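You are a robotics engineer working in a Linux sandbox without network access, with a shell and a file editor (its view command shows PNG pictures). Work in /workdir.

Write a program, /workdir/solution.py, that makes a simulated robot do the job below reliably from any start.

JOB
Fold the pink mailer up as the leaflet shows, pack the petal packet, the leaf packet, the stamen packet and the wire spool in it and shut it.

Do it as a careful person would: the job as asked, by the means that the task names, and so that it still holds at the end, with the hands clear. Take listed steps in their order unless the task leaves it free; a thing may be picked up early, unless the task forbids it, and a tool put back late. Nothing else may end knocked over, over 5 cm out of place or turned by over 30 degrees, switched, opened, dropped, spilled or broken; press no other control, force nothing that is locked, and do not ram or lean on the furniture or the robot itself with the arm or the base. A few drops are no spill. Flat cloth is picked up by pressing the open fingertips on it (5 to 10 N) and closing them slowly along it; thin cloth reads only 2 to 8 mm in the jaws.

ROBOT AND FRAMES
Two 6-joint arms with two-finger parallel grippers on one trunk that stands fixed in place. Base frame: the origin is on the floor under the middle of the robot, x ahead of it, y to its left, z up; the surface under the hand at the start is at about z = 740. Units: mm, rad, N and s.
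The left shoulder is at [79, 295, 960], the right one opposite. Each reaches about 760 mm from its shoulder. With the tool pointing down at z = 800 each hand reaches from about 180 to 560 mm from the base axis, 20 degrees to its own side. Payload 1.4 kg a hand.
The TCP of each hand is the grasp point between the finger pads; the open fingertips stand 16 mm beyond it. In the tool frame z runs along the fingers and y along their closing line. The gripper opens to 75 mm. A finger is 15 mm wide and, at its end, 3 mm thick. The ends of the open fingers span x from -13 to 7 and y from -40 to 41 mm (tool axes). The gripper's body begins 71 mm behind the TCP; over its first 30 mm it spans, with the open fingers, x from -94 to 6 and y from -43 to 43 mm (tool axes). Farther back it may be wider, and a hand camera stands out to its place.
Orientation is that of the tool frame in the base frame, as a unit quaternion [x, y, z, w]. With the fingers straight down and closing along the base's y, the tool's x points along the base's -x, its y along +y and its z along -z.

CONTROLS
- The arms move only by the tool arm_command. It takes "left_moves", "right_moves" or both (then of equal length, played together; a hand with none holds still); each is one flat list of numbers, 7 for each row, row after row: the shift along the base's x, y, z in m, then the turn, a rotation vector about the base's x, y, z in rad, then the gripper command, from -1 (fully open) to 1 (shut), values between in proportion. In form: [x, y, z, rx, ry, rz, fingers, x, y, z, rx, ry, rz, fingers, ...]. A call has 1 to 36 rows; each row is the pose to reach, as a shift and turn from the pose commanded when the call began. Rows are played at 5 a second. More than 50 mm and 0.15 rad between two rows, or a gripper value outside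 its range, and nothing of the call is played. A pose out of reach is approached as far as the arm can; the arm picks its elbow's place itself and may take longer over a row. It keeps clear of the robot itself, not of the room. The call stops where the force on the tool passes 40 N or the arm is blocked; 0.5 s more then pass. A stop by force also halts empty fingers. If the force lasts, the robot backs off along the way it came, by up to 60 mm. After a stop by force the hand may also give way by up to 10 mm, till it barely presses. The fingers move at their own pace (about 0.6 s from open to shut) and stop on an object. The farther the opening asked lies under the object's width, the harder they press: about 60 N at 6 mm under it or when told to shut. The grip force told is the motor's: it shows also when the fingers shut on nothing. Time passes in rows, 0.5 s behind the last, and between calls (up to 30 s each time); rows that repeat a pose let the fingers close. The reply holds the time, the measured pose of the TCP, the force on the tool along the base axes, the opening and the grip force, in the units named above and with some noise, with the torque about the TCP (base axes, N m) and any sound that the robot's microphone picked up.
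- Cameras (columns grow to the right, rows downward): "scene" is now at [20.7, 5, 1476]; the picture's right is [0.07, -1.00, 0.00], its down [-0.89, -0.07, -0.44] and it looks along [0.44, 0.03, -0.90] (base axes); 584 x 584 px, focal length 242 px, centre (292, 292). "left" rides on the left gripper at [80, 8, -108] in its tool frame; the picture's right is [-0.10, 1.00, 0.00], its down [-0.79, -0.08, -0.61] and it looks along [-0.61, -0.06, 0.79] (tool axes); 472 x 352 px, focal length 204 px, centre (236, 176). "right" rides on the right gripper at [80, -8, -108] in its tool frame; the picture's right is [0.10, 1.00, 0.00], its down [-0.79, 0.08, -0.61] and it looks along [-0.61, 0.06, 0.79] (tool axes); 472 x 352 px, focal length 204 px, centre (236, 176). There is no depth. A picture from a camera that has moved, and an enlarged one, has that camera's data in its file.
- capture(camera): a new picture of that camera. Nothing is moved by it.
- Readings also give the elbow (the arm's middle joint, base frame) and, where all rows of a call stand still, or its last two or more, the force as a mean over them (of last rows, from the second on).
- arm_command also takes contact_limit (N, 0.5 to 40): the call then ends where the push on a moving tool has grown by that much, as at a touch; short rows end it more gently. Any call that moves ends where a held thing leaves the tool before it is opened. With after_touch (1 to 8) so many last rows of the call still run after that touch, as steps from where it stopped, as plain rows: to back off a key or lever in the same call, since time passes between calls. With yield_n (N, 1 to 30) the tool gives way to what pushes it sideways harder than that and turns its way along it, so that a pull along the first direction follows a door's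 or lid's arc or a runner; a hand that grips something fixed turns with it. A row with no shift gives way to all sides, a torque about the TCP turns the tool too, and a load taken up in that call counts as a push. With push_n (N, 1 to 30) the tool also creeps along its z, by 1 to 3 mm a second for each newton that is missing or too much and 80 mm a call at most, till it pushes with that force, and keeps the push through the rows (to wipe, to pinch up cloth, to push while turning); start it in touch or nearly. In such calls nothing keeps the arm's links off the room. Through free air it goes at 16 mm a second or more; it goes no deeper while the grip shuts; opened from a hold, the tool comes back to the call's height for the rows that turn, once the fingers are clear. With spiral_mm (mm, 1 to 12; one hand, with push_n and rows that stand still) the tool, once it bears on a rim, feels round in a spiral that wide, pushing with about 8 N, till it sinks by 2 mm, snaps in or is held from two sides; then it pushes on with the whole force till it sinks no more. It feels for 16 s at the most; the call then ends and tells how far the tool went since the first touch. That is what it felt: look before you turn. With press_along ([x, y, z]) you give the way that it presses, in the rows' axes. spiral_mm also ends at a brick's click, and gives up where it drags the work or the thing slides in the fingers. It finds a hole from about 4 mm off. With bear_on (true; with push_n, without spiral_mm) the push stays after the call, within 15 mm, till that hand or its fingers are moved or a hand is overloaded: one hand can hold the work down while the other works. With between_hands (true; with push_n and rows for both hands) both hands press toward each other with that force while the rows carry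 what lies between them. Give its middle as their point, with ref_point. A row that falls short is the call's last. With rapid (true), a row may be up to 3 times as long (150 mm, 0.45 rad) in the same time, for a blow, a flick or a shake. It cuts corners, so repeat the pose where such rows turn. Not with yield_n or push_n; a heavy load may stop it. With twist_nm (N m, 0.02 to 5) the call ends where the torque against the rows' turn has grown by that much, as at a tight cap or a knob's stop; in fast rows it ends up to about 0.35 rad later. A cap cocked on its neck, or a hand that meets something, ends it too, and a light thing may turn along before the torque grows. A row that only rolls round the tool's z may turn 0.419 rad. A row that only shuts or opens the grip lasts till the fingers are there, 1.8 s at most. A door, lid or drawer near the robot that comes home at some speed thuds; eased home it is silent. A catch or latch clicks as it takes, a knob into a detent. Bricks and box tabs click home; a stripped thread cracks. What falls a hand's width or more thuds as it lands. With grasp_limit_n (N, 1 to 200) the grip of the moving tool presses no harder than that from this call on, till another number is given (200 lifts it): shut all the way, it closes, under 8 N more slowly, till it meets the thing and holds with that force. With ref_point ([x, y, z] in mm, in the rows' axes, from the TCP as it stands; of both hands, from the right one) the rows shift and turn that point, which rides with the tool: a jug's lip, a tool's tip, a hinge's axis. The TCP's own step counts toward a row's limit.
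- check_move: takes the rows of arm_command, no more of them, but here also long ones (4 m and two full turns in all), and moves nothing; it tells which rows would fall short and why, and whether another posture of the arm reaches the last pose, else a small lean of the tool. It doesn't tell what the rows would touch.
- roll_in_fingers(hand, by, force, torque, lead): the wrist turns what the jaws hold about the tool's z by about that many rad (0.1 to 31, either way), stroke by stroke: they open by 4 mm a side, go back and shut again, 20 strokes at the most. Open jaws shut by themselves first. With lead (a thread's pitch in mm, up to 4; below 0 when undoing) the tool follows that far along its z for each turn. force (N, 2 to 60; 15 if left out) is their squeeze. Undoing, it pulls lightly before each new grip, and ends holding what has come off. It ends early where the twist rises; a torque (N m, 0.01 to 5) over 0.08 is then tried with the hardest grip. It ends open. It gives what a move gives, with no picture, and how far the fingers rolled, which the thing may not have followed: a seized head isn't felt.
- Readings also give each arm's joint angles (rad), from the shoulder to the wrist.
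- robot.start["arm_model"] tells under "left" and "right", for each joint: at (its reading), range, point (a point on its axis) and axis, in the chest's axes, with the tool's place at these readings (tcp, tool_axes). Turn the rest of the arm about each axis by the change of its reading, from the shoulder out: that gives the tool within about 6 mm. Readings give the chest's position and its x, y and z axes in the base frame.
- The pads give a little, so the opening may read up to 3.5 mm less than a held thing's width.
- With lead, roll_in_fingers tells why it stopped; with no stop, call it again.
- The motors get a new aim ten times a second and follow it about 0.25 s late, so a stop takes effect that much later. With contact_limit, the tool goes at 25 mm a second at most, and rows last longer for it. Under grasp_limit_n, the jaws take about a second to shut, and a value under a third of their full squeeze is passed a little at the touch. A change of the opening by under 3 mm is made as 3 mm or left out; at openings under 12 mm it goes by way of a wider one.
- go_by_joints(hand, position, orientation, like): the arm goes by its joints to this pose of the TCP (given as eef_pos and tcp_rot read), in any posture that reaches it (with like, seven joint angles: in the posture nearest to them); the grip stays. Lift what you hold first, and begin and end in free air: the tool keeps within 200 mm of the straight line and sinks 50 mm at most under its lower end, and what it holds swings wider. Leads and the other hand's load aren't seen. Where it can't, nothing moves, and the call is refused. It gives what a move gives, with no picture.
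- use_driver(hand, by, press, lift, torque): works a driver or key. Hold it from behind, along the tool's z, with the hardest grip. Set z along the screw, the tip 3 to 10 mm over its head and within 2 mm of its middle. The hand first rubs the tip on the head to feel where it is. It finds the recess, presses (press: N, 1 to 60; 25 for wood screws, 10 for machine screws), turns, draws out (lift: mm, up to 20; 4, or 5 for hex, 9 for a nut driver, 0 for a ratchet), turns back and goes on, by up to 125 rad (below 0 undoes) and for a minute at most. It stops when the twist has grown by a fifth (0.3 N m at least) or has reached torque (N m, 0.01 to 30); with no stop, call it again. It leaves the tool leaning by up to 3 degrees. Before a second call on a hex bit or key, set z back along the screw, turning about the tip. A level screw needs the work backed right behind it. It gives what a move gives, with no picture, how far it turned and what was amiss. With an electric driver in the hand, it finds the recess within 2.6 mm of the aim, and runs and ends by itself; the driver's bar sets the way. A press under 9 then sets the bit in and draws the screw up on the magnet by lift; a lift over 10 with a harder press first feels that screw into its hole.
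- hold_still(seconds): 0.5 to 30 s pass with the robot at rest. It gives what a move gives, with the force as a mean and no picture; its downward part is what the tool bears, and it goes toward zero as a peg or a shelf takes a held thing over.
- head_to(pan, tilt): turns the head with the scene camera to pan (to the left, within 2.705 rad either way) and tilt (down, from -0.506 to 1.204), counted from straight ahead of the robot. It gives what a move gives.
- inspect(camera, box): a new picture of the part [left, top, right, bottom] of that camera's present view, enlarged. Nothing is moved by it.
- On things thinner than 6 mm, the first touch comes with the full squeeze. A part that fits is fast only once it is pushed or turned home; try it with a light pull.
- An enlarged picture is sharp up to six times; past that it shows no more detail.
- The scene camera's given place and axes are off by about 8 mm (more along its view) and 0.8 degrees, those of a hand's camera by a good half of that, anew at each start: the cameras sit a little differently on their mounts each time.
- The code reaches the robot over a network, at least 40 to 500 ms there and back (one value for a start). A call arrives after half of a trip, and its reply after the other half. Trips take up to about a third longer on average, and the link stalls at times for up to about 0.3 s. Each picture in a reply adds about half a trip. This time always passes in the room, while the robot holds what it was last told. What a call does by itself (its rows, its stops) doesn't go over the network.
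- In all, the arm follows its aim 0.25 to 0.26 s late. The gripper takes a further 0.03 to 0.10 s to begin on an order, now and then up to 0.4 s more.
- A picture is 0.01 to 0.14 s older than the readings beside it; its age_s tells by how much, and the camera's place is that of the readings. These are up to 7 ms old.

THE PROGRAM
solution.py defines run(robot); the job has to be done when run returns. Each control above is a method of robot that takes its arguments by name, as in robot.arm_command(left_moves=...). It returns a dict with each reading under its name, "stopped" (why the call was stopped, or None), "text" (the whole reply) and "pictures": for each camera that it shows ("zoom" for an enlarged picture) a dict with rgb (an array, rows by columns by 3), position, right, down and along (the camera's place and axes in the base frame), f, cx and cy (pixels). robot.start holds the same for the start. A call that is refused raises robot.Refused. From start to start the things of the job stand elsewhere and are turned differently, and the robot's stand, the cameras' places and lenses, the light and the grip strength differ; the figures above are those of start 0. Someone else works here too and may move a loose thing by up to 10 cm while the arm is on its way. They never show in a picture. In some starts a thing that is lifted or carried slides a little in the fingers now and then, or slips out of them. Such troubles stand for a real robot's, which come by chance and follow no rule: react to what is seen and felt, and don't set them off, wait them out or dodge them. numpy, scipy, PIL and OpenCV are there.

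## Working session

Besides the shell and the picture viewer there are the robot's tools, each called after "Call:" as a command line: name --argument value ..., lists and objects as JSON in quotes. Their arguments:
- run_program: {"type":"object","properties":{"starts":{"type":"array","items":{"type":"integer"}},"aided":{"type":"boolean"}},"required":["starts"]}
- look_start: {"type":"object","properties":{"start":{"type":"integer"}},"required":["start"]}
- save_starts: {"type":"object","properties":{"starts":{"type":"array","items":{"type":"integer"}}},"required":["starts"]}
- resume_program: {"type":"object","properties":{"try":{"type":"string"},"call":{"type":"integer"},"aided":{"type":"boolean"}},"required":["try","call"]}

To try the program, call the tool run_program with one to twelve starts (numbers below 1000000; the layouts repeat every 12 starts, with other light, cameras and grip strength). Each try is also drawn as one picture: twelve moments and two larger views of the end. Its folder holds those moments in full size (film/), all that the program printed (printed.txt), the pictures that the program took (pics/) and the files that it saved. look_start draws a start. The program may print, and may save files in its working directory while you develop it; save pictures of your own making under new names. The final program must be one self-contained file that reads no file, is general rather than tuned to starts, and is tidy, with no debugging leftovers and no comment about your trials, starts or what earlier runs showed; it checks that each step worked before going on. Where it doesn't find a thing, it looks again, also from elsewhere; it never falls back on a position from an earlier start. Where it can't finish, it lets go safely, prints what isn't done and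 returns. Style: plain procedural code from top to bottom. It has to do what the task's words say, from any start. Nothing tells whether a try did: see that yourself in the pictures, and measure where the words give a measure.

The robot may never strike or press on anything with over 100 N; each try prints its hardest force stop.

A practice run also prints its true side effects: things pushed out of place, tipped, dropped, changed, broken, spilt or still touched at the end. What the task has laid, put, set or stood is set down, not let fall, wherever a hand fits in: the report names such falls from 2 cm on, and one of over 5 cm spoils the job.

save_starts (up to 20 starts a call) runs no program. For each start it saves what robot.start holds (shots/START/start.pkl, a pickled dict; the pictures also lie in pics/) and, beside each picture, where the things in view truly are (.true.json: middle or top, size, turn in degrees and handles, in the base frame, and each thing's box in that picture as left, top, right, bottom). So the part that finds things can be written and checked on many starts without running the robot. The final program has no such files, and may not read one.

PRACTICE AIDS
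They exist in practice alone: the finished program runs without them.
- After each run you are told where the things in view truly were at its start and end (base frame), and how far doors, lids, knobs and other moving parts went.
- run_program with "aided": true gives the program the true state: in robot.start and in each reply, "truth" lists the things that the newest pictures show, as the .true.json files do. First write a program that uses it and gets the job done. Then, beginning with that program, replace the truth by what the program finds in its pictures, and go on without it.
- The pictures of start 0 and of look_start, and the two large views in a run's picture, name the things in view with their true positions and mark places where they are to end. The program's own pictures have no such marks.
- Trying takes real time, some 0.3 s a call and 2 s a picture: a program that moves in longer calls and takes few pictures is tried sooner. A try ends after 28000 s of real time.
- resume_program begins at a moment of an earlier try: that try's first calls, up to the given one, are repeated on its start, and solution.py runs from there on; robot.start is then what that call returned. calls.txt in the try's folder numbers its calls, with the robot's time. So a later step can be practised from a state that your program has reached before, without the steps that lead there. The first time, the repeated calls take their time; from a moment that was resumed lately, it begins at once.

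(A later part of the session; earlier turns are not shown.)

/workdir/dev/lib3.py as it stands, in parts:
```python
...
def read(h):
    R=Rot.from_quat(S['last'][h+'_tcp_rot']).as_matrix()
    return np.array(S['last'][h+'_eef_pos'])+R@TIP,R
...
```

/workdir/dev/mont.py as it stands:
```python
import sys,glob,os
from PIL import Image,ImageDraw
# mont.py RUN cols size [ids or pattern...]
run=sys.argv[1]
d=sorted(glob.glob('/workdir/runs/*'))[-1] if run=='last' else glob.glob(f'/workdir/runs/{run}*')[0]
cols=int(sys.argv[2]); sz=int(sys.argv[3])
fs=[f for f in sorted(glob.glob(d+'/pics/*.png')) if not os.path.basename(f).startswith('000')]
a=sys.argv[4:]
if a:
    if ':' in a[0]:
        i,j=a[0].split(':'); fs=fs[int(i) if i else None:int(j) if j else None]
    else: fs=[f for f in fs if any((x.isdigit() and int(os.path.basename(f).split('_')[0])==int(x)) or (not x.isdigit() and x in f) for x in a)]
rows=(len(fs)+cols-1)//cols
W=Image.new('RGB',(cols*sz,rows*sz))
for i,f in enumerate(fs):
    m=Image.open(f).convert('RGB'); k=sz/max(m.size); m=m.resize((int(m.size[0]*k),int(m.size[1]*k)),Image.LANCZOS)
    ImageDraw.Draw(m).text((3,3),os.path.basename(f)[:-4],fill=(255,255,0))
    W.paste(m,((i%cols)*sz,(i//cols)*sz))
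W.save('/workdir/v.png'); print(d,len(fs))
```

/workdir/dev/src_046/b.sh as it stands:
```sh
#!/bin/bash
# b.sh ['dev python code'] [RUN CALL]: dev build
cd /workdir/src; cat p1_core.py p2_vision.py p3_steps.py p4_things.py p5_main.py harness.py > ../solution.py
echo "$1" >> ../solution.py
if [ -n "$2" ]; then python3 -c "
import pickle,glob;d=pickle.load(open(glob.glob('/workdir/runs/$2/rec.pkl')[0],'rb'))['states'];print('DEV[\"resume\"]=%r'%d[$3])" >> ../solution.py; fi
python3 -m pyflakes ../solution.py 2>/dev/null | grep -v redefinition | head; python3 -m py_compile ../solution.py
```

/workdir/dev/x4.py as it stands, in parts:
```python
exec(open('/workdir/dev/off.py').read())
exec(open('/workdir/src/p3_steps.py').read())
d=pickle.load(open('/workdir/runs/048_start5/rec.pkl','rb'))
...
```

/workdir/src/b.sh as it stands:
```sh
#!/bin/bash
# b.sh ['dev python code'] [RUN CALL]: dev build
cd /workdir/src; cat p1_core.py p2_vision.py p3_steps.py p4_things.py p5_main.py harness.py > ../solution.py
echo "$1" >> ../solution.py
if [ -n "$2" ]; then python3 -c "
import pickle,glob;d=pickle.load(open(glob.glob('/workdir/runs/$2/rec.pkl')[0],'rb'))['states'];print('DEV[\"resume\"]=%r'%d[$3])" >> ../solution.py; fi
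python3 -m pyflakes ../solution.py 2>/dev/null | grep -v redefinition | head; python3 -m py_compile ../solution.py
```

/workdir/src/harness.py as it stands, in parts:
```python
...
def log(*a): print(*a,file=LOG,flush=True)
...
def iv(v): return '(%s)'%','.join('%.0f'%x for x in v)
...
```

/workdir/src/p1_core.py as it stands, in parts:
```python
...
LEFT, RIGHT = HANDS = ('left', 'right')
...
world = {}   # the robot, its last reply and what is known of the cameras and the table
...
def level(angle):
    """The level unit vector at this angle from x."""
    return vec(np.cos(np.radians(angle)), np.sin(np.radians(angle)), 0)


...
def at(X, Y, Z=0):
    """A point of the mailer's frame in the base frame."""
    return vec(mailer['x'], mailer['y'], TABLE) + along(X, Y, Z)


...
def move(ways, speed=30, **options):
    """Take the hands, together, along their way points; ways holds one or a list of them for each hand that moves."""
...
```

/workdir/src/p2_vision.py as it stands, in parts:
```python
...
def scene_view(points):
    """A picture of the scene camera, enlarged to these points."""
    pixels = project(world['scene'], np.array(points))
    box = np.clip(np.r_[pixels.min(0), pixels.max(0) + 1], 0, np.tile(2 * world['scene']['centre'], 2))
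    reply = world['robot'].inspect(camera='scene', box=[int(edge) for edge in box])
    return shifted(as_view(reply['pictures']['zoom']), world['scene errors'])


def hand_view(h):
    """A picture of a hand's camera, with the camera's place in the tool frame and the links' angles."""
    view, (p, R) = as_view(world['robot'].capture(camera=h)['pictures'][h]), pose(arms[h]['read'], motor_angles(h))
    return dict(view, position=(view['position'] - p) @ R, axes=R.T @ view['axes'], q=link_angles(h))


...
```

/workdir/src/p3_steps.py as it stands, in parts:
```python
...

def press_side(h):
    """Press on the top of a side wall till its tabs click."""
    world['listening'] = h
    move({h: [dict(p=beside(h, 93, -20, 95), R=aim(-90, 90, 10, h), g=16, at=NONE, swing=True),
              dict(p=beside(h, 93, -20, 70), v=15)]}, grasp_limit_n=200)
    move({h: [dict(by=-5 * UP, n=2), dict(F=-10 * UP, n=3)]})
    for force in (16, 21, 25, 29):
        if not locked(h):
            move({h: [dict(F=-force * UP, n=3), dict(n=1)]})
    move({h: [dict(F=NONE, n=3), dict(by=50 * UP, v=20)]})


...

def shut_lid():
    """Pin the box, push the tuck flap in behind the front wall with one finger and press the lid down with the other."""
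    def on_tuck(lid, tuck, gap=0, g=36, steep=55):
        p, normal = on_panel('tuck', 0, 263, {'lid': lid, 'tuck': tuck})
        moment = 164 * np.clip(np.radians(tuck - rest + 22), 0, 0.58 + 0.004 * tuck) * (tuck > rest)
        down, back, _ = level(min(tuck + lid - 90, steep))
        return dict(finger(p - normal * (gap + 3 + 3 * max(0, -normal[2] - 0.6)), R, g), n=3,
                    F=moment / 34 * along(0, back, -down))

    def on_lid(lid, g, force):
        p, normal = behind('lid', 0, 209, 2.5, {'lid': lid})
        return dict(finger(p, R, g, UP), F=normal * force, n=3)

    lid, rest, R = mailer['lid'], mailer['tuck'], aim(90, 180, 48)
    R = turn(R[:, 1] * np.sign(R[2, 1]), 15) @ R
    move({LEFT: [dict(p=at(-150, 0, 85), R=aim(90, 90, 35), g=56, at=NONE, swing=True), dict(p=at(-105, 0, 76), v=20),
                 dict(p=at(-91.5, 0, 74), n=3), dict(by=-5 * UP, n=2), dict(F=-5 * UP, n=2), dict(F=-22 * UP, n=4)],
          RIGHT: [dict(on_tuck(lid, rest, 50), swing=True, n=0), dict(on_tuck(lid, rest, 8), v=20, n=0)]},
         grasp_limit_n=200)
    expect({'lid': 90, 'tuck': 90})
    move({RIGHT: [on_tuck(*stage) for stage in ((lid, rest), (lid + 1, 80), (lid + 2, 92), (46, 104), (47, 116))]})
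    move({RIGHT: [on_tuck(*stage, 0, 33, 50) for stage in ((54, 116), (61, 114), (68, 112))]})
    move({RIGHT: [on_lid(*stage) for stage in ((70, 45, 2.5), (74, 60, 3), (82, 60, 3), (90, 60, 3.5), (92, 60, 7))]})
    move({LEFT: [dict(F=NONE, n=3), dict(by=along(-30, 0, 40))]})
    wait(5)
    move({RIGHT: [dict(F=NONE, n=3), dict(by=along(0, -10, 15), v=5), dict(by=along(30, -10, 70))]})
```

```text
truly, parts that move: pink mailer left wall top turns from 90 (shut) to 0 (open) degrees: 0 at the start, -0.5 to 98.3 on the way, 80.8 at the end; pink mailer left outer wall turns from 90 (shut) to 0 (open) degrees: -0 at the start, -0 to 90.4 on the way, 89.6 at the end; pink mailer left front ear turns from 90 (shut) to 0 (open) degrees: -0 at the start, -7.1 to 150.6 on the way, 89.5 at the end; pink mailer left inner wall turns from 90 (shut) to 0 (open) degrees: 0 at the start, 0 to 110.4 on the way, 98.5 at the end; pink mailer right front ear turns from 90 (shut) to 0 (open) degrees: -0 at the start, -7.1 to 157.1 on the way, 89.5 at the end; pink mailer right wall top turns from 90 (shut) to 0 (open) degrees: 0 at the start, 0 to 98 on the way, 80.6 at the end; pink mailer right outer wall turns from 90 (shut) to 0 (open) degrees: -0 at the start, -0 to 90.4 on the way, 89.6 at the end; pink mailer right inner wall turns from 90 (shut) to 0 (open) degrees: 0 at the start, 0 to 110.9 on the way, 98.7 at the end
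The mailer is folded, packed and shut.

start 23: the program ran to its end; ended at 1169 s after 479 calls; force stops 0; side effects: none; picture: runs/049_start23/film.png
truly, at the start (base frame, mm): pink mailer middle [376.0, -20.0, 741.0], turned -168.0 degrees; petal packet middle [261.0, 221.0, 749.0], turned -69.0 degrees; pink mailer inside top [377.0, -23.0, 743.0], turned -168.0 degrees; leaf packet middle [398.0, 224.0, 748.0], turned 54.0 degrees; stamen packet middle [590.0, -398.0, 748.0], turned -154.0 degrees; wire spool middle [343.0, -364.0, 748.0], turned -127.0 degrees; pink mailer right front ear middle [240.0, 40.0, 741.0], turned to -0.0 degrees (shut 90.0, open 0.0); pink mailer right lid wing middle [305.0, -214.0, 741.0], turned to 0.0 degrees (shut 90.0, open 0.0); pink mailer lid middle [413.0, -190.0, 741.0], turned to -0.0 degrees (shut 90.0, open 0.0); pink mailer back wall middle [395.0, -106.0, 741.0], turned to -0.0 degrees (shut 90.0, open 0.0); pink mailer right back ear middle [277.0, -130.0, 741.0], turned to 0.0 degrees (shut 90.0, open 0.0); pink mailer front wall middle [357.0, 66.0, 741.0], turned to 0.0 degrees (shut 90.0, open 0.0); pink mailer right outer wall middle [249.0, -47.0, 741.0], turned to -0.0 degrees (shut 90.0, open 0.0); pink mailer tuck flap middle [431.0, -271.0, 741.0], turned to -0.0 degrees (shut 90.0, open 0.0); pink mailer right wall top middle [215.0, -55.0, 741.0], turned to -0.0 degrees (shut 90.0, open 0.0); pink mailer right inner wall middle [181.0, -62.0, 741.0], turned to -0.0 degrees (shut 90.0, open 0.0)
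truly, at the end (base frame, mm): pink mailer middle [585.0, 284.0, 741.0], turned -86.0 degrees; leaf packet middle [592.0, 270.0, 751.0], turned 4.0 degrees; wire spool middle [566.0, 215.0, 751.0], turned -89.0 degrees; pink mailer tuck flap middle [531.0, 280.0, 786.0], turned to 94.9 degrees (shut 90.0, open 0.0); pink mailer left wall top middle [578.0, 379.0, 805.0], turned to 81.2 degrees (shut 90.0, open 0.0); pink mailer front wall middle [528.0, 280.0, 773.0], turned to 89.0 degrees (shut 90.0, open 0.0); pink mailer left lid wing middle [576.0, 371.0, 786.0], turned to 88.8 degrees (shut 90.0, open 0.0); pink mailer left outer wall middle [577.0, 382.0, 773.0], turned to 89.6 degrees (shut 90.0, open 0.0); pink mailer left inner wall middle [578.0, 375.0, 775.0], turned to 98.2 degrees (shut 90.0, open 0.0); pink mailer lid middle [585.0, 284.0, 809.0], turned to 84.1 degrees (shut 90.0, open 0.0); pink mailer right front ear middle [560.0, 187.0, 772.0], turned to 89.5 degrees (shut 90.0, open 0.0); pink mailer right wall top middle [592.0, 189.0, 805.0], turned to 79.7 degrees (shut 90.0, open 0.0); pink mailer right lid wing middle [590.0, 196.0, 786.0], turned to 87.9 degrees (shut 90.0, open 0.0); pink mailer back wall middle [640.0, 288.0, 773.0], turned to 91.0 degrees (shut 90.0, open 0.0); pink mailer right inner wall middle [592.0, 192.0, 775.0], turned to 100.5 degrees (shut 90.0, open 0.0); pink mailer right outer wall middle [592.0, 186.0, 773.0], turned to 89.7 degrees (shut 90.0, open 0.0)
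truly, parts that move: pink mailer right front ear turns from 90 (shut) to 0 (open) degrees: -0 at the start, -8.9 to 154 on the way, 89.5 at the end; pink mailer right lid wing turns from 90 (shut) to 0 (open) degrees: 0 at the start, -25.5 to 92 on the way, 87.9 at the end; pink mailer lid turns from 90 (shut) to 0 (open) degrees: -0 at the start, -16.6 to 84.1 on the way, 84.1 at the end; pink mailer back wall turns from 90 (shut) to 0 (open) degrees: -0 at the start, -0.1 to 150.9 on the way, 91 at the end; pink mailer right back ear turns from 90 (shut) to 0 (open) degrees: 0 at the start, -38.4 to 150.2 on the way, 89.5 at the end; pink mailer front wall turns from 90 (shut) to 0 (open) degrees: 0 at the start, -0.1 to 139.3 on the way, 89 at the end; pink mailer right outer wall turns from 90 (shut) to 0 (open) degrees: -0 at the start, -0 to 90 on the way, 89.7 at the end; pink mailer tuck flap turns from 90 (shut) to 0 (open) degrees: -0 at the start, -1 to 110.3 on the way, 94.9 at the end
Setback: the front wall is not between the jaws
Setback: the front wall is not between the jaws
Setback: the front wall is not between the jaws
Setback: the front wall is not between the jaws
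Setback: a move fell short
Setback: stopped in row 15 (right hand): the arm was blocked (hand on something outside); the commanded pose is now the measured one
The mailer is folded, packed and shut.
```

```bash
cd /workdir; cp -r src dev/src_049; for s in 12 13 14 15 16 17 18 19 20 21 22 23; do echo -n "$s: "; grep -E "^STEP|^SETBACK" runs/049_start$s/log.txt | sed -e 's/^STEP //' -e 's/ packet//' -e 's/wire //' -e 's/SETBACK.*/!!/' -e 's/slide_blank.*/sl/' -e 's/fold_ears [a-z]* //' -e 's/ right/R/' -e 's/ left/L/' -e 's/park /pk-/' -e 's/pack /P-/' -e 's/raise_/r/' -e 's/fold_/f/' -e 's/press_side/pr/' | tr '\n' ' '; echo; done; grep -h STRETCH runs/049_start*/log.txt | awk '{print $2}' | sort | uniq -c
```

```text
12: calibrate pk-petal pk-stamen pk-spool pk-leaf sl sl rfront ffront rback fback Rbe,Rfe Lbe,Lfe rsideR right_lidR fsideR prR rsideL fsideL P-petal !! pk-petal P-petal P-leaf pk-stamen pk-stamen pk-stamen pk-stamen pk-stamen pk-stamen 
13: calibrate pk-stamen pk-leaf pk-petal pk-spool sl rfront ffront rback fback Rbe,Rfe Lbe,Lfe rsideR right_lidR fsideR prR rsideL fsideL fsideL prL P-petal P-leaf P-stamen P-spool ftuck ftuck fwings shut_lid 
14: calibrate pk-stamen pk-leaf pk-petal sl sl sl sl sl sl sl rfront ffront rback fback Rbe,Rfe Lbe,Lfe rsideR right_lidR fsideR rsideL fsideL P-petal pk-leaf pk-leaf pk-leaf pk-leaf pk-leaf pk-leaf 
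15: calibrate pk-petal pk-leaf pk-spool pk-stamen sl sl sl sl rfront sl rfront ffront rback fback Rbe,Rfe Lbe,Lfe rsideR right_lidR fsideR right_lidR fsideR rsideL fsideL prL fsideL P-petal P-leaf P-stamen P-spool ftuck fwings shut_lid 
16: calibrate pk-stamen pk-petal pk-leaf sl sl sl rfront ffront rback fback Rbe,Rfe Lbe,Lfe rsideR right_lidR fsideR prR rsideL fsideL fsideL prL P-petal P-leaf P-stamen P-spool ftuck fwings shut_lid shut_lid !! shut_lid !! shut_lid !! shut_lid !! shut_lid !! shut_lid !! 
17: calibrate pk-petal pk-stamen pk-leaf pk-spool sl sl sl rfront ffront rback fback Rbe,Rfe Lbe,Lfe rsideR right_lidR fsideR prR right_lidR fsideR right_lidR fsideR right_lidR fsideR prR rsideL fsideL P-petal P-leaf pk-stamen pk-stamen pk-stamen pk-stamen pk-stamen pk-stamen 
18: calibrate pk-stamen pk-spool pk-leaf pk-petal sl sl rfront ffront rback fback Rbe,Rfe Lbe,Lfe rsideR right_lidR fsideR prR right_lidR fsideR right_lidR fsideR prR rsideL fsideL fsideL fsideL prL prL prL fsideL P-petal P-leaf P-stamen P-spool ftuck fwings shut_lid shut_lid shut_lid !! shut_lid !! shut_lid !! shut_lid !! shut_lid !! 
19: calibrate pk-stamen pk-leaf pk-petal sl sl rfront rfront rfront !! rfront ffront rback fback Rbe,Rfe Lbe,Lfe rsideR right_lidR fsideR right_lidR fsideR prR rsideL fsideL fsideL prL P-petal P-leaf P-stamen pk-spool P-spool ftuck fwings shut_lid 
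20: calibrate pk-petal pk-leaf sl rfront ffront rback bring back fback Rbe,Rfe Lbe,Lfe rsideR right_lidR fsideR prR right_lidR fsideR prR rsideL fsideL fsideL prL prL fsideL prL P-petal P-leaf P-stamen pk-spool P-spool ftuck ftuck ftuck ftuck ftuck ftuck ftuck 
21: calibrate pk-stamen pk-spool pk-petal pk-leaf sl rfront ffront rback fback Rbe,Rfe Lbe,Lfe rsideR right_lidR fsideR prR rsideL fsideL P-petal P-leaf P-stamen P-spool ftuck fwings shut_lid shut_lid !! shut_lid !! shut_lid !! shut_lid !! shut_lid !! shut_lid !! 
22: calibrate pk-leaf pk-petal pk-stamen pk-spool sl sl rfront ffront rback fback Rbe,Rfe Lbe,Lfe rsideR right_lidR fsideR prR right_lidR fsideR prR rsideL fsideL fsideL prL P-petal P-leaf P-stamen P-spool ftuck fwings shut_lid 
23: calibrate pk-spool pk-leaf pk-petal sl sl rfront ffront rback fback Rbe,Rfe Lbe,Lfe rsideR right_lidR fsideR rsideL fsideL P-petal P-leaf P-stamen P-spool ftuck ftuck fwings ftuck !! ftuck !! ftuck !! ftuck !! ftuck !! shut_lid !! 
      5 fold_back:10
      4 fold_back:23
      1 fold_front:12
      1 fold_tuck:8
      2 fold_wings:21
      1 get_under_front:8
      5 let_go:10
      4 let_go:12
      5 let_go:9
      1 raise_front:12
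      1 set_down:2
      2 shut_lid:15
      1 shut_lid:20
      1 shut_lid:21
      1 shut_lid:22
      3 take_panel:2
      2 take_panel:3
      1 take_thing:15
      1 take_thing:16
      1 take_thing:19
      1 take_thing:7
```

```bash
cd /workdir && for s in 12 14 17; do echo == $s; awk '/STEP pack petal/{f=1} f' runs/049_start$s/log.txt | grep -vE "^  #" | cut -c1-210 | sed -E 's/(F=90 K=90|LO=90|LS=81|LI=99|Lfe=90|Lbe=90|RO=90|RS=81|RI=99|Rfe=90|Rbe=90) //g' | head -17; done
```

```text
== 12
STEP pack petal packet
  hand sees pe (304,437,-1) | true pe(294,438,9,0)
SETBACK the petal packet could not be gripped
LOOK #338 t=785 lid=-1 LW=-1 RW=-12 x=405 y=1 u0.000 | ERR  
  things pe(299,433,0) le(467,442,3) st(364,-435,-1) wi(468,-435,17) | true pe(294,438,9,0) le(465,447,8,1) st(367,-441,8,1) wi(472,-440,8,-60)
STEP park petal packet
  hand sees pe (300,437,180) | true pe(294,438,9,0)
LOOK #355 t=808 lid=-1 LW=-1 RW=-12 x=405 y=1 u0.000 | ERR  
  things pe(366,436,1) le(467,442,3) st(364,-435,0) wi(468,-435,-8) | true pe(363,442,9,1) le(465,447,8,1) st(367,-441,8,1) wi(472,-440,8,-60)
STEP pack petal packet
  hand sees pe (367,439,1) | true pe(363,442,9,1)
LOOK #372 t=839 lid=-1 LW=-2 RW=-12 x=403 y=4 b=-1 u0.000 | ERR  pein(-41,3,12,-0) ['petal packet']
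  things le(467,442,3) st(364,-435,0) wi(468,-435,20) | true pein(-41,3,12,-0) le(465,447,8,1) st(367,-441,8,1) wi(472,-440,8,-60)
STEP pack leaf packet
  hand sees le (469,445,1) | true le(465,447,8,1)
LOOK #389 t=871 LW=-1 RW=-12 x=403 y=4 b=-1 u0.000 | ERR  pein(-57,5,12,-7) lein(-7,-0,11,1) ['petal packet', 'leaf packet']
  things st(364,-435,-1) wi(468,-435,14) | true pein(-57,5,12,-7) lein(-7,-0,11,1) st(367,-441,8,1) wi(472,-440,8,-60)
== 14
STEP pack petal packet
  hand sees pe (463,438,1) | true pe(462,443,9,0)
LOOK #365 t=900 LW=-2 RW=-10 x=404 y=4 b=-1 u0.000 | ERR  pein(-42,5,12,-0) ['petal packet']
  things le(360,439,2) st(465,-436,-2) wi(287,-426,5) | true pein(-42,5,12,-0) le(358,443,8,0) st(466,-440,8,0) wi(287,-431,8,28)
STEP park leaf packet
  hand sees le (361,439,179) | true le(358,443,8,0)
LOOK #380 t=925 RW=-10 x=405 y=3 b=-1 u0.000 | ERR  pein(-42,5,12,-0) ['petal packet']
  things le(363,442,3) st(465,-436,-1) wi(287,-426,10) | true pein(-42,5,12,-0) le(361,446,8,1) st(466,-440,8,0) wi(287,-431,8,28)
STEP park leaf packet
  hand sees le (364,442,182) | true le(361,446,8,1)
LOOK #395 t=949 RW=-12 x=404 y=3 b=-1 u0.000 | ERR  pein(-42,5,12,-0) ['petal packet']
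  things le(365,441,1) st(465,-436,-1) wi(287,-425,-14) | true pein(-42,5,12,-0) le(363,446,8,0) st(466,-440,8,0) wi(287,-431,8,28)
STEP park leaf packet
  hand sees le (365,442,2) | true le(363,446,8,0)
LOOK #410 t=974 RW=-12 x=404 y=3 b=-1 u0.000 | ERR  pein(-42,5,12,-0) ['petal packet']
  things le(364,438,0) st(465,-436,-1) wi(287,-426,7) | true pein(-42,5,12,-0) le(362,443,8,-1) st(466,-440,8,0) wi(287,-431,8,28)
STEP park leaf packet
== 17
STEP pack petal packet
  hand sees pe (364,441,1) | true pe(358,441,9,1)
LOOK #435 t=1078 RW=-14 x=402 y=2 b=-1 u0.000 | ERR  pein(-41,5,12,-1) ['petal packet']
  things le(477,442,4) st(362,-432,-2) wi(469,-433,-38) | true pein(-41,5,12,-1) le(474,445,8,3) st(365,-441,8,0) wi(474,-441,8,83)
STEP pack leaf packet
  hand sees le (477,443,1) | true le(474,445,8,3)
LOOK #452 t=1110 RW=-14 x=402 y=2 b=-1 u0.000 | ERR  pein(-56,7,12,-9) lein(-5,2,11,-1) ['petal packet', 'leaf packet']
  things st(362,-432,-2) wi(469,-433,-1) | true pein(-56,7,12,-9) lein(-5,2,11,-1) st(365,-441,8,0) wi(474,-441,8,83)
STEP park stamen packet
  hand sees st (364,-440,-1) | true st(365,-441,8,0)
LOOK #467 t=1132 RW=-14 x=402 y=2 b=-1 u0.000 | ERR  pein(-56,7,12,-9) lein(-5,2,11,-1) ['petal packet', 'leaf packet']
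  things st(362,-431,-1) wi(469,-433,19) | true pein(-56,7,12,-9) lein(-5,2,11,-1) st(365,-440,8,1) wi(474,-441,8,83)
STEP park stamen packet
  hand sees st (364,-440,1) | true st(365,-440,8,1)
LOOK #482 t=1155 RW=-14 x=402 y=2 b=-1 u0.000 | ERR  pein(-56,7,12,-9) lein(-5,2,11,-1) ['petal packet', 'leaf packet']
  things st(363,-432,-1) wi(469,-433,19) | true pein(-56,7,12,-9) lein(-5,2,11,-1) st(365,-440,8,0) wi(474,-441,8,83)
STEP park stamen packet
```

```bash
cd /workdir && cat > dev/t.sh <<'EOF'
#!/bin/bash
# t.sh RUN START 'pattern' nlines [width]: log from the first line that matches
awk -v p="$3" '$0~p{f=1} f' /workdir/runs/$1_start$2/log.txt | sed -E "s/(F=90 K=90|LO=90|LS=81|LI=99|Lfe=90|Lbe=90|RO=90|RS=81|RI=99|Rfe=90|Rbe=90) //g; s/ \['petal.*//; s/^  //" | head -$4 | cut -c1-${5:-170}
EOF
chmod +x dev/t.sh; for s in 13 16 18 21; do echo == $s; dev/t.sh 049 $s 'STEP fold_wings' 22; done
```

```text
== 13
STEP fold_wings
#409 take_panel:2 l(-126,57,119) e(-1,-0,-0) g50 f2 r(125,64,115) e(0,-0,-4) g50 f6 | 
#410 take_panel:3 l(-125,55,116) e(0,-2,-4) g2 f4 r(125,63,115) e(0,-2,-4) g2 f1 | 
#411 fold_wings:19 l(-84,9,111) e(1,-3,-3) g2 f5 r(87,12,111) e(1,-0,-3) g2 f5 | RW=92 LW=90 x=536
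#412 fold_wings:19 l(-84,-4,91) e(2,-2,-5) g2 f5 r(83,-3,93) e(-3,-0,-3) g2 f2 | x=532 y=-0
#413 fold_wings:20 l(-87,-5,93) e(-1,-2,-3) g2 f5 r(143,-43,127) e(-1,-1,-3) g22 f4 | RW=83 lid=24 x=536 y=3 b=3
#414 fold_wings:21 r(21,5,166) e(1,4,7) g18 f8 | tuck=76 LW=88
#415 fold_wings:23 l(-146,-43,129) e(-2,-1,-1) g22 f4 | LW=84
#416 fold_wings:24 r(24,-38,119) e(4,-2,-4) g18 f6 | RW=88 lid=58 tuck=65 LW=88
#417 wait | 
#418 fold_wings:26 r(60,-36,200) e(0,0,-4) g18 f2 | lid=42 tuck=63
LOOK #420 t=1116 lid=45 tuck=60 LW=88 RW=88 x=535 y=4 b=4 u0.000 | ERR  pein(-57,9,12,-9) lein(-6,6,11,0) stin(41,22,11,-1) wiin(43,-24,11,51)
STEP shut_lid
#421 shut_lid:15 l(-93,2,70) e(-1,2,1) g56 f24 r(-0,-47,158) e(-0,-2,-1) g36 f1 | 
#422 shut_lid:20 r(-1,-25,123) e(-1,-0,1) g36 f8 | tuck=113
#423 shut_lid:21 r(-1,-32,97) e(-1,6,12) g33 f6 | lid=59 tuck=116
#424 shut_lid:22 r(-0,-51,43) e(-0,2,1) g61 f8 | lid=91 tuck=88
#425 shut_lid:23 l(-121,-1,105) e(0,-1,-4) g56 f2 | 
#426 wait | 
#427 shut_lid:25 r(28,-74,124) e(-2,-1,-3) g60 f4 | 
LOOK #429 t=1152 lid=90 tuck=84 LW=84 RW=88 x=534 y=3 b=4 u0.000 | ERR tuck-5 LW-4 pein(-57,8,12,-10) lein(-5,6,11,-1) stin(43,20,11,-1) wiin(42,-26,11,51)
END t=1152 RW=89 lid=91 tuck=88 K=91 F=89 LW=89 LI=98 x=536 y=3 b=4 pein(-57,8,12,-10) lein(-5,6,11,-1) stin(43,20,11,-1) wiin(42,-26,11,51)
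== 16
STEP fold_wings
#405 take_panel:2 l(-127,56,115) e(-2,-1,-4) g50 f3 r(127,64,120) e(2,-0,1) g50 f6 | 
#406 take_panel:3 l(-127,56,114) e(-2,-1,-5) g2 f2 r(126,63,116) e(2,-1,-3) g2 f7 | 
#407 fold_wings:19 l(-85,5,106) e(0,-7,-7) g2 f5 r(87,10,111) e(1,-2,-3) g2 f5 | LW=89 RW=92 x=534 y=-1
#408 fold_wings:19 l(-84,-5,89) e(1,-3,-7) g2 f4 r(84,-3,93) e(-2,-1,-3) g2 f3 | b=2
#409 fold_wings:20 l(-88,-5,91) e(-2,-3,-5) g2 f3 r(143,-43,128) e(-1,-1,-2) g22 f5 | LW=87 lid=24 RW=83 x=538 y=4 b=5
#410 fold_wings:21 r(23,3,163) e(3,2,4) g18 f6 | tuck=75
#411 fold_wings:23 l(-144,-44,127) e(0,-2,-3) g22 f4 | LW=84
#412 fold_wings:24 r(27,-42,121) e(7,-6,-2) g18 f5 | LW=88 lid=58 RW=88 tuck=63
#413 wait | 
#414 fold_wings:26 r(59,-36,197) e(-1,-1,-6) g18 f4 | lid=47
LOOK #416 t=1113 lid=54 tuck=61 LW=88 RW=88 x=538 y=4 b=5 u0.000 | ERR lid+7 pein(-55,5,12,-4) lein(-2,5,11,-3) stin(41,23,11,1) wiin(44,-26,11,-25)
STEP shut_lid
#417 shut_lid:15 l(-94,-1,69) e(-2,-1,-0) g56 f24 r(2,-58,136) e(2,-2,-3) g36 f4 | 
#418 shut_lid:20 r(-1,-20,133) e(-1,5,11) g36 f9 | LW=86 lid=35 tuck=107
#419 shut_lid:21 r(-3,-13,132) e(-3,24,47) g34 f11 | RW=86 tuck=116
#420 shut_lid:22 r(9,-72,23) e(9,-18,-18) g60 f14 | LW=88 lid=47 tuck=66 x=553 y=3 b=13
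#421 shut_lid:23 l(-121,-0,104) e(0,-0,-5) g56 f3 | 
#422 wait | 
#423 shut_lid:25 r(27,-72,126) e(-3,1,-1) g60 f5 | lid=37 tuck=61
LOOK #425 t=1149 lid=37 tuck=68 LW=87 RW=88 x=554 b=14 u0.000 | ERR tuck+7 pein(-55,3,12,-4) lein(-2,6,11,-3) stin(41,22,11,1) wiin(44,-28,11,-26)
STEP shut_lid
== 18
STEP fold_wings
#514 take_panel:2 l(-127,57,122) e(-2,0,3) g50 f3 r(125,64,118) e(1,-1,-1) g50 f5 | 
#515 take_panel:3 l(-127,57,121) e(-2,-0,2) g2 f2 r(124,64,118) e(0,-1,-1) g2 f5 | 
#516 fold_wings:19 l(-84,10,114) e(1,-1,-0) g2 f4 r(85,9,111) e(-0,-3,-3) g2 f6 | LW=92 RW=89 x=537 b=-3
#517 fold_wings:19 l(-83,-2,96) e(2,-0,0) g2 f4 r(84,-4,94) e(-2,-2,-2) g2 f2 | 
#518 fold_wings:20 l(-84,-2,97) e(2,0,1) g2 f5 r(146,-44,129) e(1,-2,-1) g22 f4 | RW=83 lid=24 y=1
#519 fold_wings:21 r(19,2,163) e(-1,1,5) g18 f7 STRETCH0.7 | tuck=76 b=-1
#520 fold_wings:23 l(-146,-43,129) e(-2,-0,-1) g22 f5 | LW=84
#521 fold_wings:24 r(19,-36,122) e(-1,-0,-2) g18 f6 | LW=88 RW=88 lid=56 tuck=64
#522 wait | 
#523 fold_wings:26 r(60,-36,199) e(0,-1,-4) g18 f3 | lid=41
LOOK #525 t=1443 lid=45 tuck=56 LW=88 RW=89 x=535 b=-2 u0.000 | ERR lid+4 tuck-8 pein(-58,6,12,-6) lein(-6,7,11,-0) stin(44,28,11,-0) wiin(46,-23,11,62)
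STEP shut_lid
#526 shut_lid:15 l(-90,1,72) e(2,1,3) g56 f24 r(3,-45,160) e(3,-1,-1) g36 f1 | 
#527 shut_lid:20 r(1,-19,135) e(1,6,13) g36 f10 | lid=38 tuck=105
#528 shut_lid:21 r(4,-21,119) e(4,16,34) g34 f11 | lid=52 tuck=97 x=547 y=-3 b=2
#529 shut_lid:22 r(8,-57,43) e(8,-4,1) g60 f12 | lid=85 tuck=63 x=553 y=-5 b=5
#530 shut_lid:23 l(-120,-0,108) e(1,-0,-1) g57 f2 | 
#531 wait | tuck=61
#532 shut_lid:25 r(31,-73,125) e(1,0,-2) g60 f4 | lid=74 tuck=60 x=558
LOOK #534 t=1478 lid=79 tuck=70 LW=86 RW=89 x=555 y=-4 b=5 u0.000 | ERR lid+4 tuck+10 x-3 pein(-58,5,12,-5) lein(-5,7,11,1) stin(45,28,11,-0) wiin(47,-24,11,62)
STEP shut_lid
== 21
STEP fold_wings
#374 take_panel:2 l(-128,59,117) e(-3,1,-2) g50 f5 r(125,63,114) e(1,-1,-5) g50 f6 | 
#375 take_panel:3 l(-128,57,114) e(-3,-1,-5) g2 f5 r(124,64,114) e(-0,-1,-5) g2 f6 | 
#376 fold_wings:19 l(-84,9,110) e(1,-3,-4) g2 f4 r(86,9,110) e(1,-3,-4) g2 f5 | RW=90 LW=92 x=537
#377 fold_wings:19 l(-84,-3,92) e(2,-1,-4) g2 f3 r(84,-4,92) e(-2,-1,-4) g2 f4 | x=534
#378 fold_wings:20 l(-84,-3,92) e(1,-1,-3) g2 f4 r(145,-44,127) e(0,-2,-3) g22 f4 | RW=83 lid=24 y=2
#379 fold_wings:21 r(19,4,166) e(-1,2,7) g18 f5 STRETCH0.7 | tuck=76
#380 fold_wings:23 l(-144,-42,129) e(1,-0,-1) g22 f5 | LW=83
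#381 fold_wings:24 r(19,-39,121) e(-1,-3,-2) g18 f6 | RW=88 lid=57 LW=88 tuck=71
#382 wait | 
#383 fold_wings:26 r(60,-36,199) e(-0,-0,-4) g18 f2 | lid=41 tuck=64
LOOK #385 t=1007 lid=45 tuck=56 LW=88 RW=90 x=534 y=1 u0.000 | ERR tuck-9 pein(-55,8,12,-6) lein(-3,5,11,-2) stin(40,22,11,-0) wiin(43,-25,11,78)
STEP shut_lid
#386 shut_lid:15 l(-91,-1,75) e(0,-1,6) g56 f27 r(1,-44,161) e(1,0,-1) g36 f2 | 
#387 shut_lid:20 r(0,-20,135) e(0,5,13) g36 f11 | tuck=106
#388 shut_lid:21 r(-2,-18,130) e(-2,20,45) g34 f11 | lid=45 tuck=110
#389 shut_lid:22 r(4,-50,50) e(4,3,9) g60 f10 | lid=86 tuck=58 x=550 y=-3 b=7
#390 shut_lid:23 l(-121,-0,105) e(1,-0,-4) g56 f2 | 
#391 wait | 
#392 shut_lid:25 r(28,-73,125) e(-2,0,-1) g60 f5 | lid=67
LOOK #394 t=1041 lid=72 tuck=77 LW=89 RW=89 x=550 y=-4 b=7 u0.000 | ERR lid+6 tuck+19 pein(-55,9,12,-7) lein(-3,4,11,-3) stin(40,20,11,-1) wiin(42,-27,11,76)
STEP shut_lid
```

```bash
cd /workdir && python3 - <<'EOF'
s=open('src/p3_steps.py').read(); s=s[s.index('def shut_lid'):]
s=s.replace("""    move({RIGHT: [on_tuck(*stage) for stage in ((lid, rest), (lid + 1, 80), (lid + 2, 92), (46, 104), (47, 116))]})
    move({RIGHT: [on_tuck(*stage, 0, 33, 50) for stage in ((54, 116), (61, 114), (68, 112))]})
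""","""    pics()
    for stage in ((lid, rest), (lid + 1, 80), (lid + 2, 92), (46, 104), (47, 116)): move({RIGHT: on_tuck(*stage)})
    pics()
    for stage in ((54, 116), (61, 114), (68, 112)): move({RIGHT: on_tuck(*stage,0,33,50)}); log(iv(world['reply']['right_wrist_force']))
    pics(); raise Quit
""")
open('dev/x6.py','w').write("def pics(): hand_view(LEFT); hand_view(RIGHT); scene_view([at(0,0,80)+150*level(b) for b in(0,90,180,270)])\n"+s)
EOF
src/b.sh "$(cat dev/x6.py)" 049_start21 385
```

```text
(no output)
```

Call:
resume_program --try "049_start21" --call 385 --aided true

```text
start 21: the program crashed; ended at 1007 s after 0 calls; force stops 0; side effects: none; picture: runs/050_start21/film.png
truly, at the start (base frame, mm): pink mailer middle [390.0, -11.0, 741.0], turned -133.0 degrees; petal packet middle [468.0, 311.0, 749.0], turned 5.0 degrees; pink mailer inside top [393.0, -13.0, 743.0], turned -133.0 degrees; leaf packet middle [357.0, 245.0, 748.0], turned 74.0 degrees; stamen packet middle [286.0, -356.0, 748.0], turned 32.0 degrees; wire spool middle [362.0, -353.0, 748.0], turned 48.0 degrees; pink mailer right back ear middle [372.0, -158.0, 741.0], turned to 0.0 degrees (shut 90.0, open 0.0); pink mailer right wall top middle [278.0, -132.0, 741.0], turned to 0.0 degrees (shut 90.0, open 0.0); pink mailer right outer wall middle [302.0, -106.0, 741.0], turned to -0.0 degrees (shut 90.0, open 0.0); pink mailer right inner wall middle [255.0, -157.0, 741.0], turned to 0.0 degrees (shut 90.0, open 0.0); pink mailer right lid wing middle [443.0, -210.0, 741.0], turned to 0.0 degrees (shut 90.0, open 0.0); pink mailer back wall middle [455.0, -71.0, 741.0], turned to -0.0 degrees (shut 90.0, open 0.0); pink mailer front wall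 middle [325.0, 49.0, 741.0], turned to 0.0 degrees (shut 90.0, open 0.0); pink mailer left front ear middle [407.0, 136.0, 741.0], turned to -0.0 degrees (shut 90.0, open 0.0); pink mailer right front ear middle [245.0, -40.0, 741.0], turned to -0.0 degrees (shut 90.0, open 0.0); pink mailer lid middle [518.0, -129.0, 741.0], turned to -0.0 degrees (shut 90.0, open 0.0)
truly, at the end (base frame, mm): pink mailer middle [549.0, 15.0, 741.0], turned -91.0 degrees; petal packet middle [558.0, 70.0, 752.0], turned -7.0 degrees; pink mailer inside top [553.0, 15.0, 743.0], turned -91.0 degrees; leaf packet middle [554.0, 18.0, 751.0], turned -3.0 degrees; stamen packet middle [570.0, -25.0, 751.0], turned -1.0 degrees; wire spool middle [523.0, -28.0, 751.0], turned 77.0 degrees; pink mailer left lid wing middle [551.0, 103.0, 830.0], turned to 87.8 degrees (shut 90.0, open 0.0); pink mailer right lid wing middle [549.0, -73.0, 830.0], turned to 87.8 degrees (shut 90.0, open 0.0); pink mailer left front ear middle [518.0, 111.0, 772.0], turned to 89.5 degrees (shut 90.0, open 0.0); pink mailer right front ear middle [516.0, -79.0, 772.0], turned to 89.5 degrees (shut 90.0, open 0.0); pink mailer left wall top middle [550.0, 111.0, 805.0], turned to 81.9 degrees (shut 90.0, open 0.0); pink mailer right wall top middle [548.0, -80.0, 805.0], turned to 80.4 degrees (shut 90.0, open 0.0); pink mailer left outer wall middle [550.0, 114.0, 773.0], turned to 89.6 degrees (shut 90.0, open 0.0); pink mailer right outer wall middle [548.0, -83.0, 773.0], turned to 89.6 degrees (shut 90.0, open 0.0); pink mailer left inner wall middle [550.0, 107.0, 774.0], turned to 97.3 degrees (shut 90.0, open 0.0); pink mailer right inner wall middle [548.0, -76.0, 775.0], turned to 98.8 degrees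 (shut 90.0, open 0.0)
truly, parts that move: pink mailer right back ear turns from 90 (shut) to 0 (open) degrees: 0 at the start, -42.5 to 149.5 on the way, 89.5 at the end; pink mailer right wall top turns from 90 (shut) to 0 (open) degrees: 0 at the start, 0 to 96.9 on the way, 80.4 at the end; pink mailer right outer wall turns from 90 (shut) to 0 (open) degrees: -0 at the start, -0 to 90.4 on the way, 89.6 at the end; pink mailer right inner wall turns from 90 (shut) to 0 (open) degrees: 0 at the start, 0 to 108.6 on the way, 98.8 at the end; pink mailer right lid wing turns from 90 (shut) to 0 (open) degrees: 0 at the start, -25.6 to 89.6 on the way, 87.8 at the end; pink mailer back wall turns from 90 (shut) to 0 (open) degrees: -0 at the start, -0 to 151.9 on the way, 90.5 at the end; pink mailer front wall turns from 90 (shut) to 0 (open) degrees: 0 at the start, 0 to 138.8 on the way, 89.8 at the end; pink mailer left front ear turns from 90 (shut) to 0 (open) degrees: -0 at the start, -8.1 to 148.6 on the way, 89.5 at the end
Traceback (most recent call last):
  File "solution.py", line 1602, in run
    try: _run(Spy(robot))
         ~~~~^^^^^^^^^^^^
  File "solution.py", line 1478, in run
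    begin(robot)
    ~~~~~^^^^^^^
  File "solution.py", line 1593, in begin
    _begin(robot)
    ~~~~~~^^^^^^^
  File "solution.py", line 1360, in begin
    world.update({'robot': robot, 'reply': robot.start, 'scene': as_view(robot.start['pictures']['scene']),
                                                                         ~~~~~~~~~~~~~~~~~~~~~~~^^^^^^^^^
KeyError: 'scene'

During handling of the above exception, another exception occurred:

Traceback (most recent call last):
  File "solution.py", line 1605, in run
    finally: dump(); log('END t=%.0f'%world['reply']['time_s'],short(true_shape()),*true_things())
                                      ~~~~~^^^^^^^^^
KeyError: 'reply'
```

Call:
resume_program --try "049_start21" --call 384 --aided true

```text
start 21: the program crashed; ended at 1007 s after 0 calls; force stops 0; side effects: none; picture: runs/051_start21/film.png
truly, at the start (base frame, mm): pink mailer middle [390.0, -11.0, 741.0], turned -133.0 degrees; petal packet middle [468.0, 311.0, 749.0], turned 5.0 degrees; pink mailer inside top [393.0, -13.0, 743.0], turned -133.0 degrees; leaf packet middle [357.0, 245.0, 748.0], turned 74.0 degrees; stamen packet middle [286.0, -356.0, 748.0], turned 32.0 degrees; wire spool middle [362.0, -353.0, 748.0], turned 48.0 degrees; pink mailer right back ear middle [372.0, -158.0, 741.0], turned to 0.0 degrees (shut 90.0, open 0.0); pink mailer right wall top middle [278.0, -132.0, 741.0], turned to 0.0 degrees (shut 90.0, open 0.0); pink mailer right outer wall middle [302.0, -106.0, 741.0], turned to -0.0 degrees (shut 90.0, open 0.0); pink mailer right inner wall middle [255.0, -157.0, 741.0], turned to 0.0 degrees (shut 90.0, open 0.0); pink mailer right lid wing middle [443.0, -210.0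, 741.0], turned to 0.0 degrees (shut 90.0, open 0.0); pink mailer back wall middle [455.0, -71.0, 741.0], turned to -0.0 degrees (shut 90.0, open 0.0); pink mailer front wall middle [325.0, 49.0, 741.0], turned to 0.0 degrees (shut 90.0, open 0.0); pink mailer left front ear middle [407.0, 136.0, 741.0], turned to -0.0 degrees (shut 90.0, open 0.0); pink mailer right front ear middle [245.0, -40.0, 741.0], turned to -0.0 degrees (shut 90.0, open 0.0); pink mailer lid middle [518.0, -129.0, 741.0], turned to -0.0 degrees (shut 90.0, open 0.0)
truly, at the end (base frame, mm): pink mailer middle [549.0, 15.0, 741.0], turned -91.0 degrees; petal packet middle [558.0, 70.0, 752.0], turned -7.0 degrees; pink mailer inside top [553.0, 15.0, 743.0], turned -91.0 degrees; leaf packet middle [554.0, 18.0, 751.0], turned -3.0 degrees; stamen packet middle [570.0, -25.0, 751.0], turned -1.0 degrees; wire spool middle [523.0, -28.0, 751.0], turned 77.0 degrees; pink mailer left lid wing middle [551.0, 103.0, 830.0], turned to 87.8 degrees (shut 90.0, open 0.0); pink mailer right lid wing middle [549.0, -73.0, 830.0], turned to 87.8 degrees (shut 90.0, open 0.0); pink mailer left front ear middle [518.0, 111.0, 772.0], turned to 89.5 degrees (shut 90.0, open 0.0); pink mailer right front ear middle [516.0, -79.0, 772.0], turned to 89.5 degrees (shut 90.0, open 0.0); pink mailer left wall top middle [550.0, 111.0, 805.0], turned to 81.9 degrees (shut 90.0, open 0.0); pink mailer right wall top middle [548.0, -80.0, 805.0], turned to 80.4 degrees (shut 90.0, open 0.0); pink mailer right outer wall middle [548.0, -83.0, 773.0], turned to 89.6 degrees (shut 90.0, open 0.0); pink mailer left outer wall middle [550.0, 114.0, 773.0], turned to 89.6 degrees (shut 90.0, open 0.0); pink mailer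 left inner wall middle [550.0, 107.0, 774.0], turned to 97.3 degrees (shut 90.0, open 0.0); pink mailer right inner wall middle [548.0, -76.0, 775.0], turned to 98.8 degrees (shut 90.0, open 0.0)
truly, parts that move: pink mailer right back ear turns from 90 (shut) to 0 (open) degrees: 0 at the start, -42.5 to 149.5 on the way, 89.5 at the end; pink mailer right wall top turns from 90 (shut) to 0 (open) degrees: 0 at the start, 0 to 96.9 on the way, 80.4 at the end; pink mailer right outer wall turns from 90 (shut) to 0 (open) degrees: -0 at the start, -0 to 90.4 on the way, 89.6 at the end; pink mailer right inner wall turns from 90 (shut) to 0 (open) degrees: 0 at the start, 0 to 108.6 on the way, 98.8 at the end; pink mailer right lid wing turns from 90 (shut) to 0 (open) degrees: 0 at the start, -25.6 to 89.6 on the way, 87.8 at the end; pink mailer back wall turns from 90 (shut) to 0 (open) degrees: -0 at the start, -0 to 151.9 on the way, 90.5 at the end; pink mailer front wall turns from 90 (shut) to 0 (open) degrees: 0 at the start, 0 to 138.8 on the way, 89.8 at the end; pink mailer left front ear turns from 90 (shut) to 0 (open) degrees: -0 at the start, -8.1 to 148.6 on the way, 89.5 at the end
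Traceback (most recent call last):
  File "solution.py", line 1602, in run
    try: _run(Spy(robot))
         ~~~~^^^^^^^^^^^^
  File "solution.py", line 1478, in run
    begin(robot)
    ~~~~~^^^^^^^
  File "solution.py", line 1593, in begin
    _begin(robot)
    ~~~~~~^^^^^^^
  File "solution.py", line 1360, in begin
    world.update({'robot': robot, 'reply': robot.start, 'scene': as_view(robot.start['pictures']['scene']),
                                                                         ~~~~~~~~~~~~~~~~~~~~~~~^^^^^^^^^
KeyError: 'scene'

During handling of the above exception, another exception occurred:

Traceback (most recent call last):
  File "solution.py", line 1605, in run
    finally: dump(); log('END t=%.0f'%world['reply']['time_s'],short(true_shape()),*true_things())
                                      ~~~~~^^^^^^^^^
KeyError: 'reply'
```

Call:
resume_program --try "049_start21" --call 384 --aided true

```text
start 21: the program ran to its end; ended at 1032 s after 23 calls; force stops 0; side effects: kit box lid is still touched; kit box flap is still touched; kit box left side is still touched; kit box left roll is still touched; picture: runs/052_start21/film.png
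truly, at the start (base frame, mm): pink mailer middle [390.0, -11.0, 741.0], turned -133.0 degrees; petal packet middle [468.0, 311.0, 749.0], turned 5.0 degrees; pink mailer inside top [393.0, -13.0, 743.0], turned -133.0 degrees; leaf packet middle [357.0, 245.0, 748.0], turned 74.0 degrees; stamen packet middle [286.0, -356.0, 748.0], turned 32.0 degrees; wire spool middle [362.0, -353.0, 748.0], turned 48.0 degrees; pink mailer right back ear middle [372.0, -158.0, 741.0], turned to 0.0 degrees (shut 90.0, open 0.0); pink mailer right wall top middle [278.0, -132.0, 741.0], turned to 0.0 degrees (shut 90.0, open 0.0); pink mailer right outer wall middle [302.0, -106.0, 741.0], turned to -0.0 degrees (shut 90.0, open 0.0); pink mailer right inner wall middle [255.0, -157.0, 741.0], turned to 0.0 degrees (shut 90.0, open 0.0); pink mailer right lid wing middle [443.0, -210.0, 741.0], turned to 0.0 degrees (shut 90.0, open 0.0); pink mailer back wall middle [455.0, -71.0, 741.0], turned to -0.0 degrees (shut 90.0, open 0.0); pink mailer front wall middle [325.0, 49.0, 741.0], turned to 0.0 degrees (shut 90.0, open 0.0); pink mailer left front ear middle [407.0, 136.0, 741.0], turned to -0.0 degrees (shut 90.0, open 0.0); pink mailer right front ear middle [245.0, -40.0, 741.0], turned to -0.0 degrees (shut 90.0, open 0.0); pink mailer lid middle [518.0, -129.0, 741.0], turned to -0.0 degrees (shut 90.0, open 0.0)
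truly, at the end (base frame, mm): pink mailer middle [550.0, 15.0, 741.0], turned -90.0 degrees; petal packet middle [559.0, 69.0, 752.0], turned -7.0 degrees; pink mailer inside top [554.0, 15.0, 743.0], turned -90.0 degrees; leaf packet middle [555.0, 17.0, 751.0], turned -2.0 degrees; stamen packet middle [571.0, -25.0, 751.0], turned -1.0 degrees; wire spool middle [525.0, -29.0, 752.0], turned 77.0 degrees; pink mailer left wall top middle [550.0, 109.0, 805.0], turned to 82.0 degrees (shut 90.0, open 0.0); pink mailer tuck flap middle [526.0, 15.0, 863.0], turned to 109.0 degrees (shut 90.0, open 0.0); pink mailer left lid wing middle [558.0, 102.0, 831.0], turned to 88.6 degrees (shut 90.0, open 0.0); pink mailer left outer wall middle [550.0, 113.0, 773.0], turned to 90.4 degrees (shut 90.0, open 0.0); pink mailer left inner wall middle [550.0, 106.0, 774.0], turned to 97.3 degrees (shut 90.0, open 0.0); pink mailer lid middle [576.0, 15.0, 846.0], turned to 45.3 degrees (shut 90.0, open 0.0); pink mailer right lid wing middle [558.0, -73.0, 831.0], turned to 87.6 degrees (shut 90.0, open 0.0); pink mailer front wall middle [494.0, 15.0, 773.0], turned to 89.9 degrees (shut 90.0, open 0.0); pink mailer right wall top middle [550.0, -81.0, 805.0], turned to 80.4 degrees (shut 90.0, open 0.0); pink mailer back wall middle [609.0, 14.0, 773.0], turned to 85.5 degrees (shut 90.0, open 0.0)
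truly, parts that move: pink mailer right back ear turns from 90 (shut) to 0 (open) degrees: 0 at the start, 0 to 0 on the way, 0 at the end; pink mailer right wall top turns from 90 (shut) to 0 (open) degrees: 0 at the start, 0 to 80.4 on the way, 80.4 at the end; pink mailer right outer wall turns from 90 (shut) to 0 (open) degrees: -0 at the start, -0 to 89.6 on the way, 89.6 at the end; pink mailer right inner wall turns from 90 (shut) to 0 (open) degrees: 0 at the start, 0 to 98.8 on the way, 98.8 at the end; pink mailer right lid wing turns from 90 (shut) to 0 (open) degrees: 0 at the start, 0 to 87.9 on the way, 87.6 at the end; pink mailer back wall turns from 90 (shut) to 0 (open) degrees: -0 at the start, -0 to 91.2 on the way, 85.5 at the end; pink mailer front wall turns from 90 (shut) to 0 (open) degrees: 0 at the start, 0 to 89.9 on the way, 89.9 at the end; pink mailer left front ear turns from 90 (shut) to 0 (open) degrees: -0 at the start, -0 to 89.5 on the way, 89.5 at the end
```

```bash
cd /workdir && dev/t.sh 052 21 'STEP shut' 22; python3 dev/mont.py 052_start21 3 520 -6:
```

```text
STEP shut_lid
#6 shut_lid:15 l(-92,-1,74) e(-0,-1,5) g56 f27 r(1,-44,160) e(1,0,-1) g36 f2 | K=91
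#10 shut_lid:21 r(0,-43,155) e(0,-0,1) g36 f3 | 
#11 shut_lid:21 r(-1,-39,137) e(-1,1,-1) g36 f4 | tuck=85
#12 shut_lid:21 r(-0,-34,131) e(-0,2,1) g36 f5 | tuck=95
#13 shut_lid:21 r(-0,-25,133) e(-0,5,7) g36 f8 | tuck=103 K=88
#14 shut_lid:21 r(0,-20,135) e(0,5,13) g36 f12 | tuck=106
#18 shut_lid:23 r(-1,-17,135) e(-1,13,26) g34 f10 | tuck=108
(-4,-1,9)
#19 shut_lid:23 r(-1,-18,133) e(-1,17,36) g34 f11 | 
(-5,-2,10)
#20 shut_lid:23 r(-2,-18,130) e(-2,19,46) g34 f13 | lid=45 K=86
(-8,-2,11)
QUIT
END t=1031 LW=89 RW=88 LS=82 RS=80 LI=97 tuck=109 F=90 lid=45 K=86 x=535 y=2 pein(-54,9,12,-7) lein(-2,5,11,-2) stin(40,21,11,-1) wiin(44,-25,12,77)
/workdir/runs/052_start21 6
```

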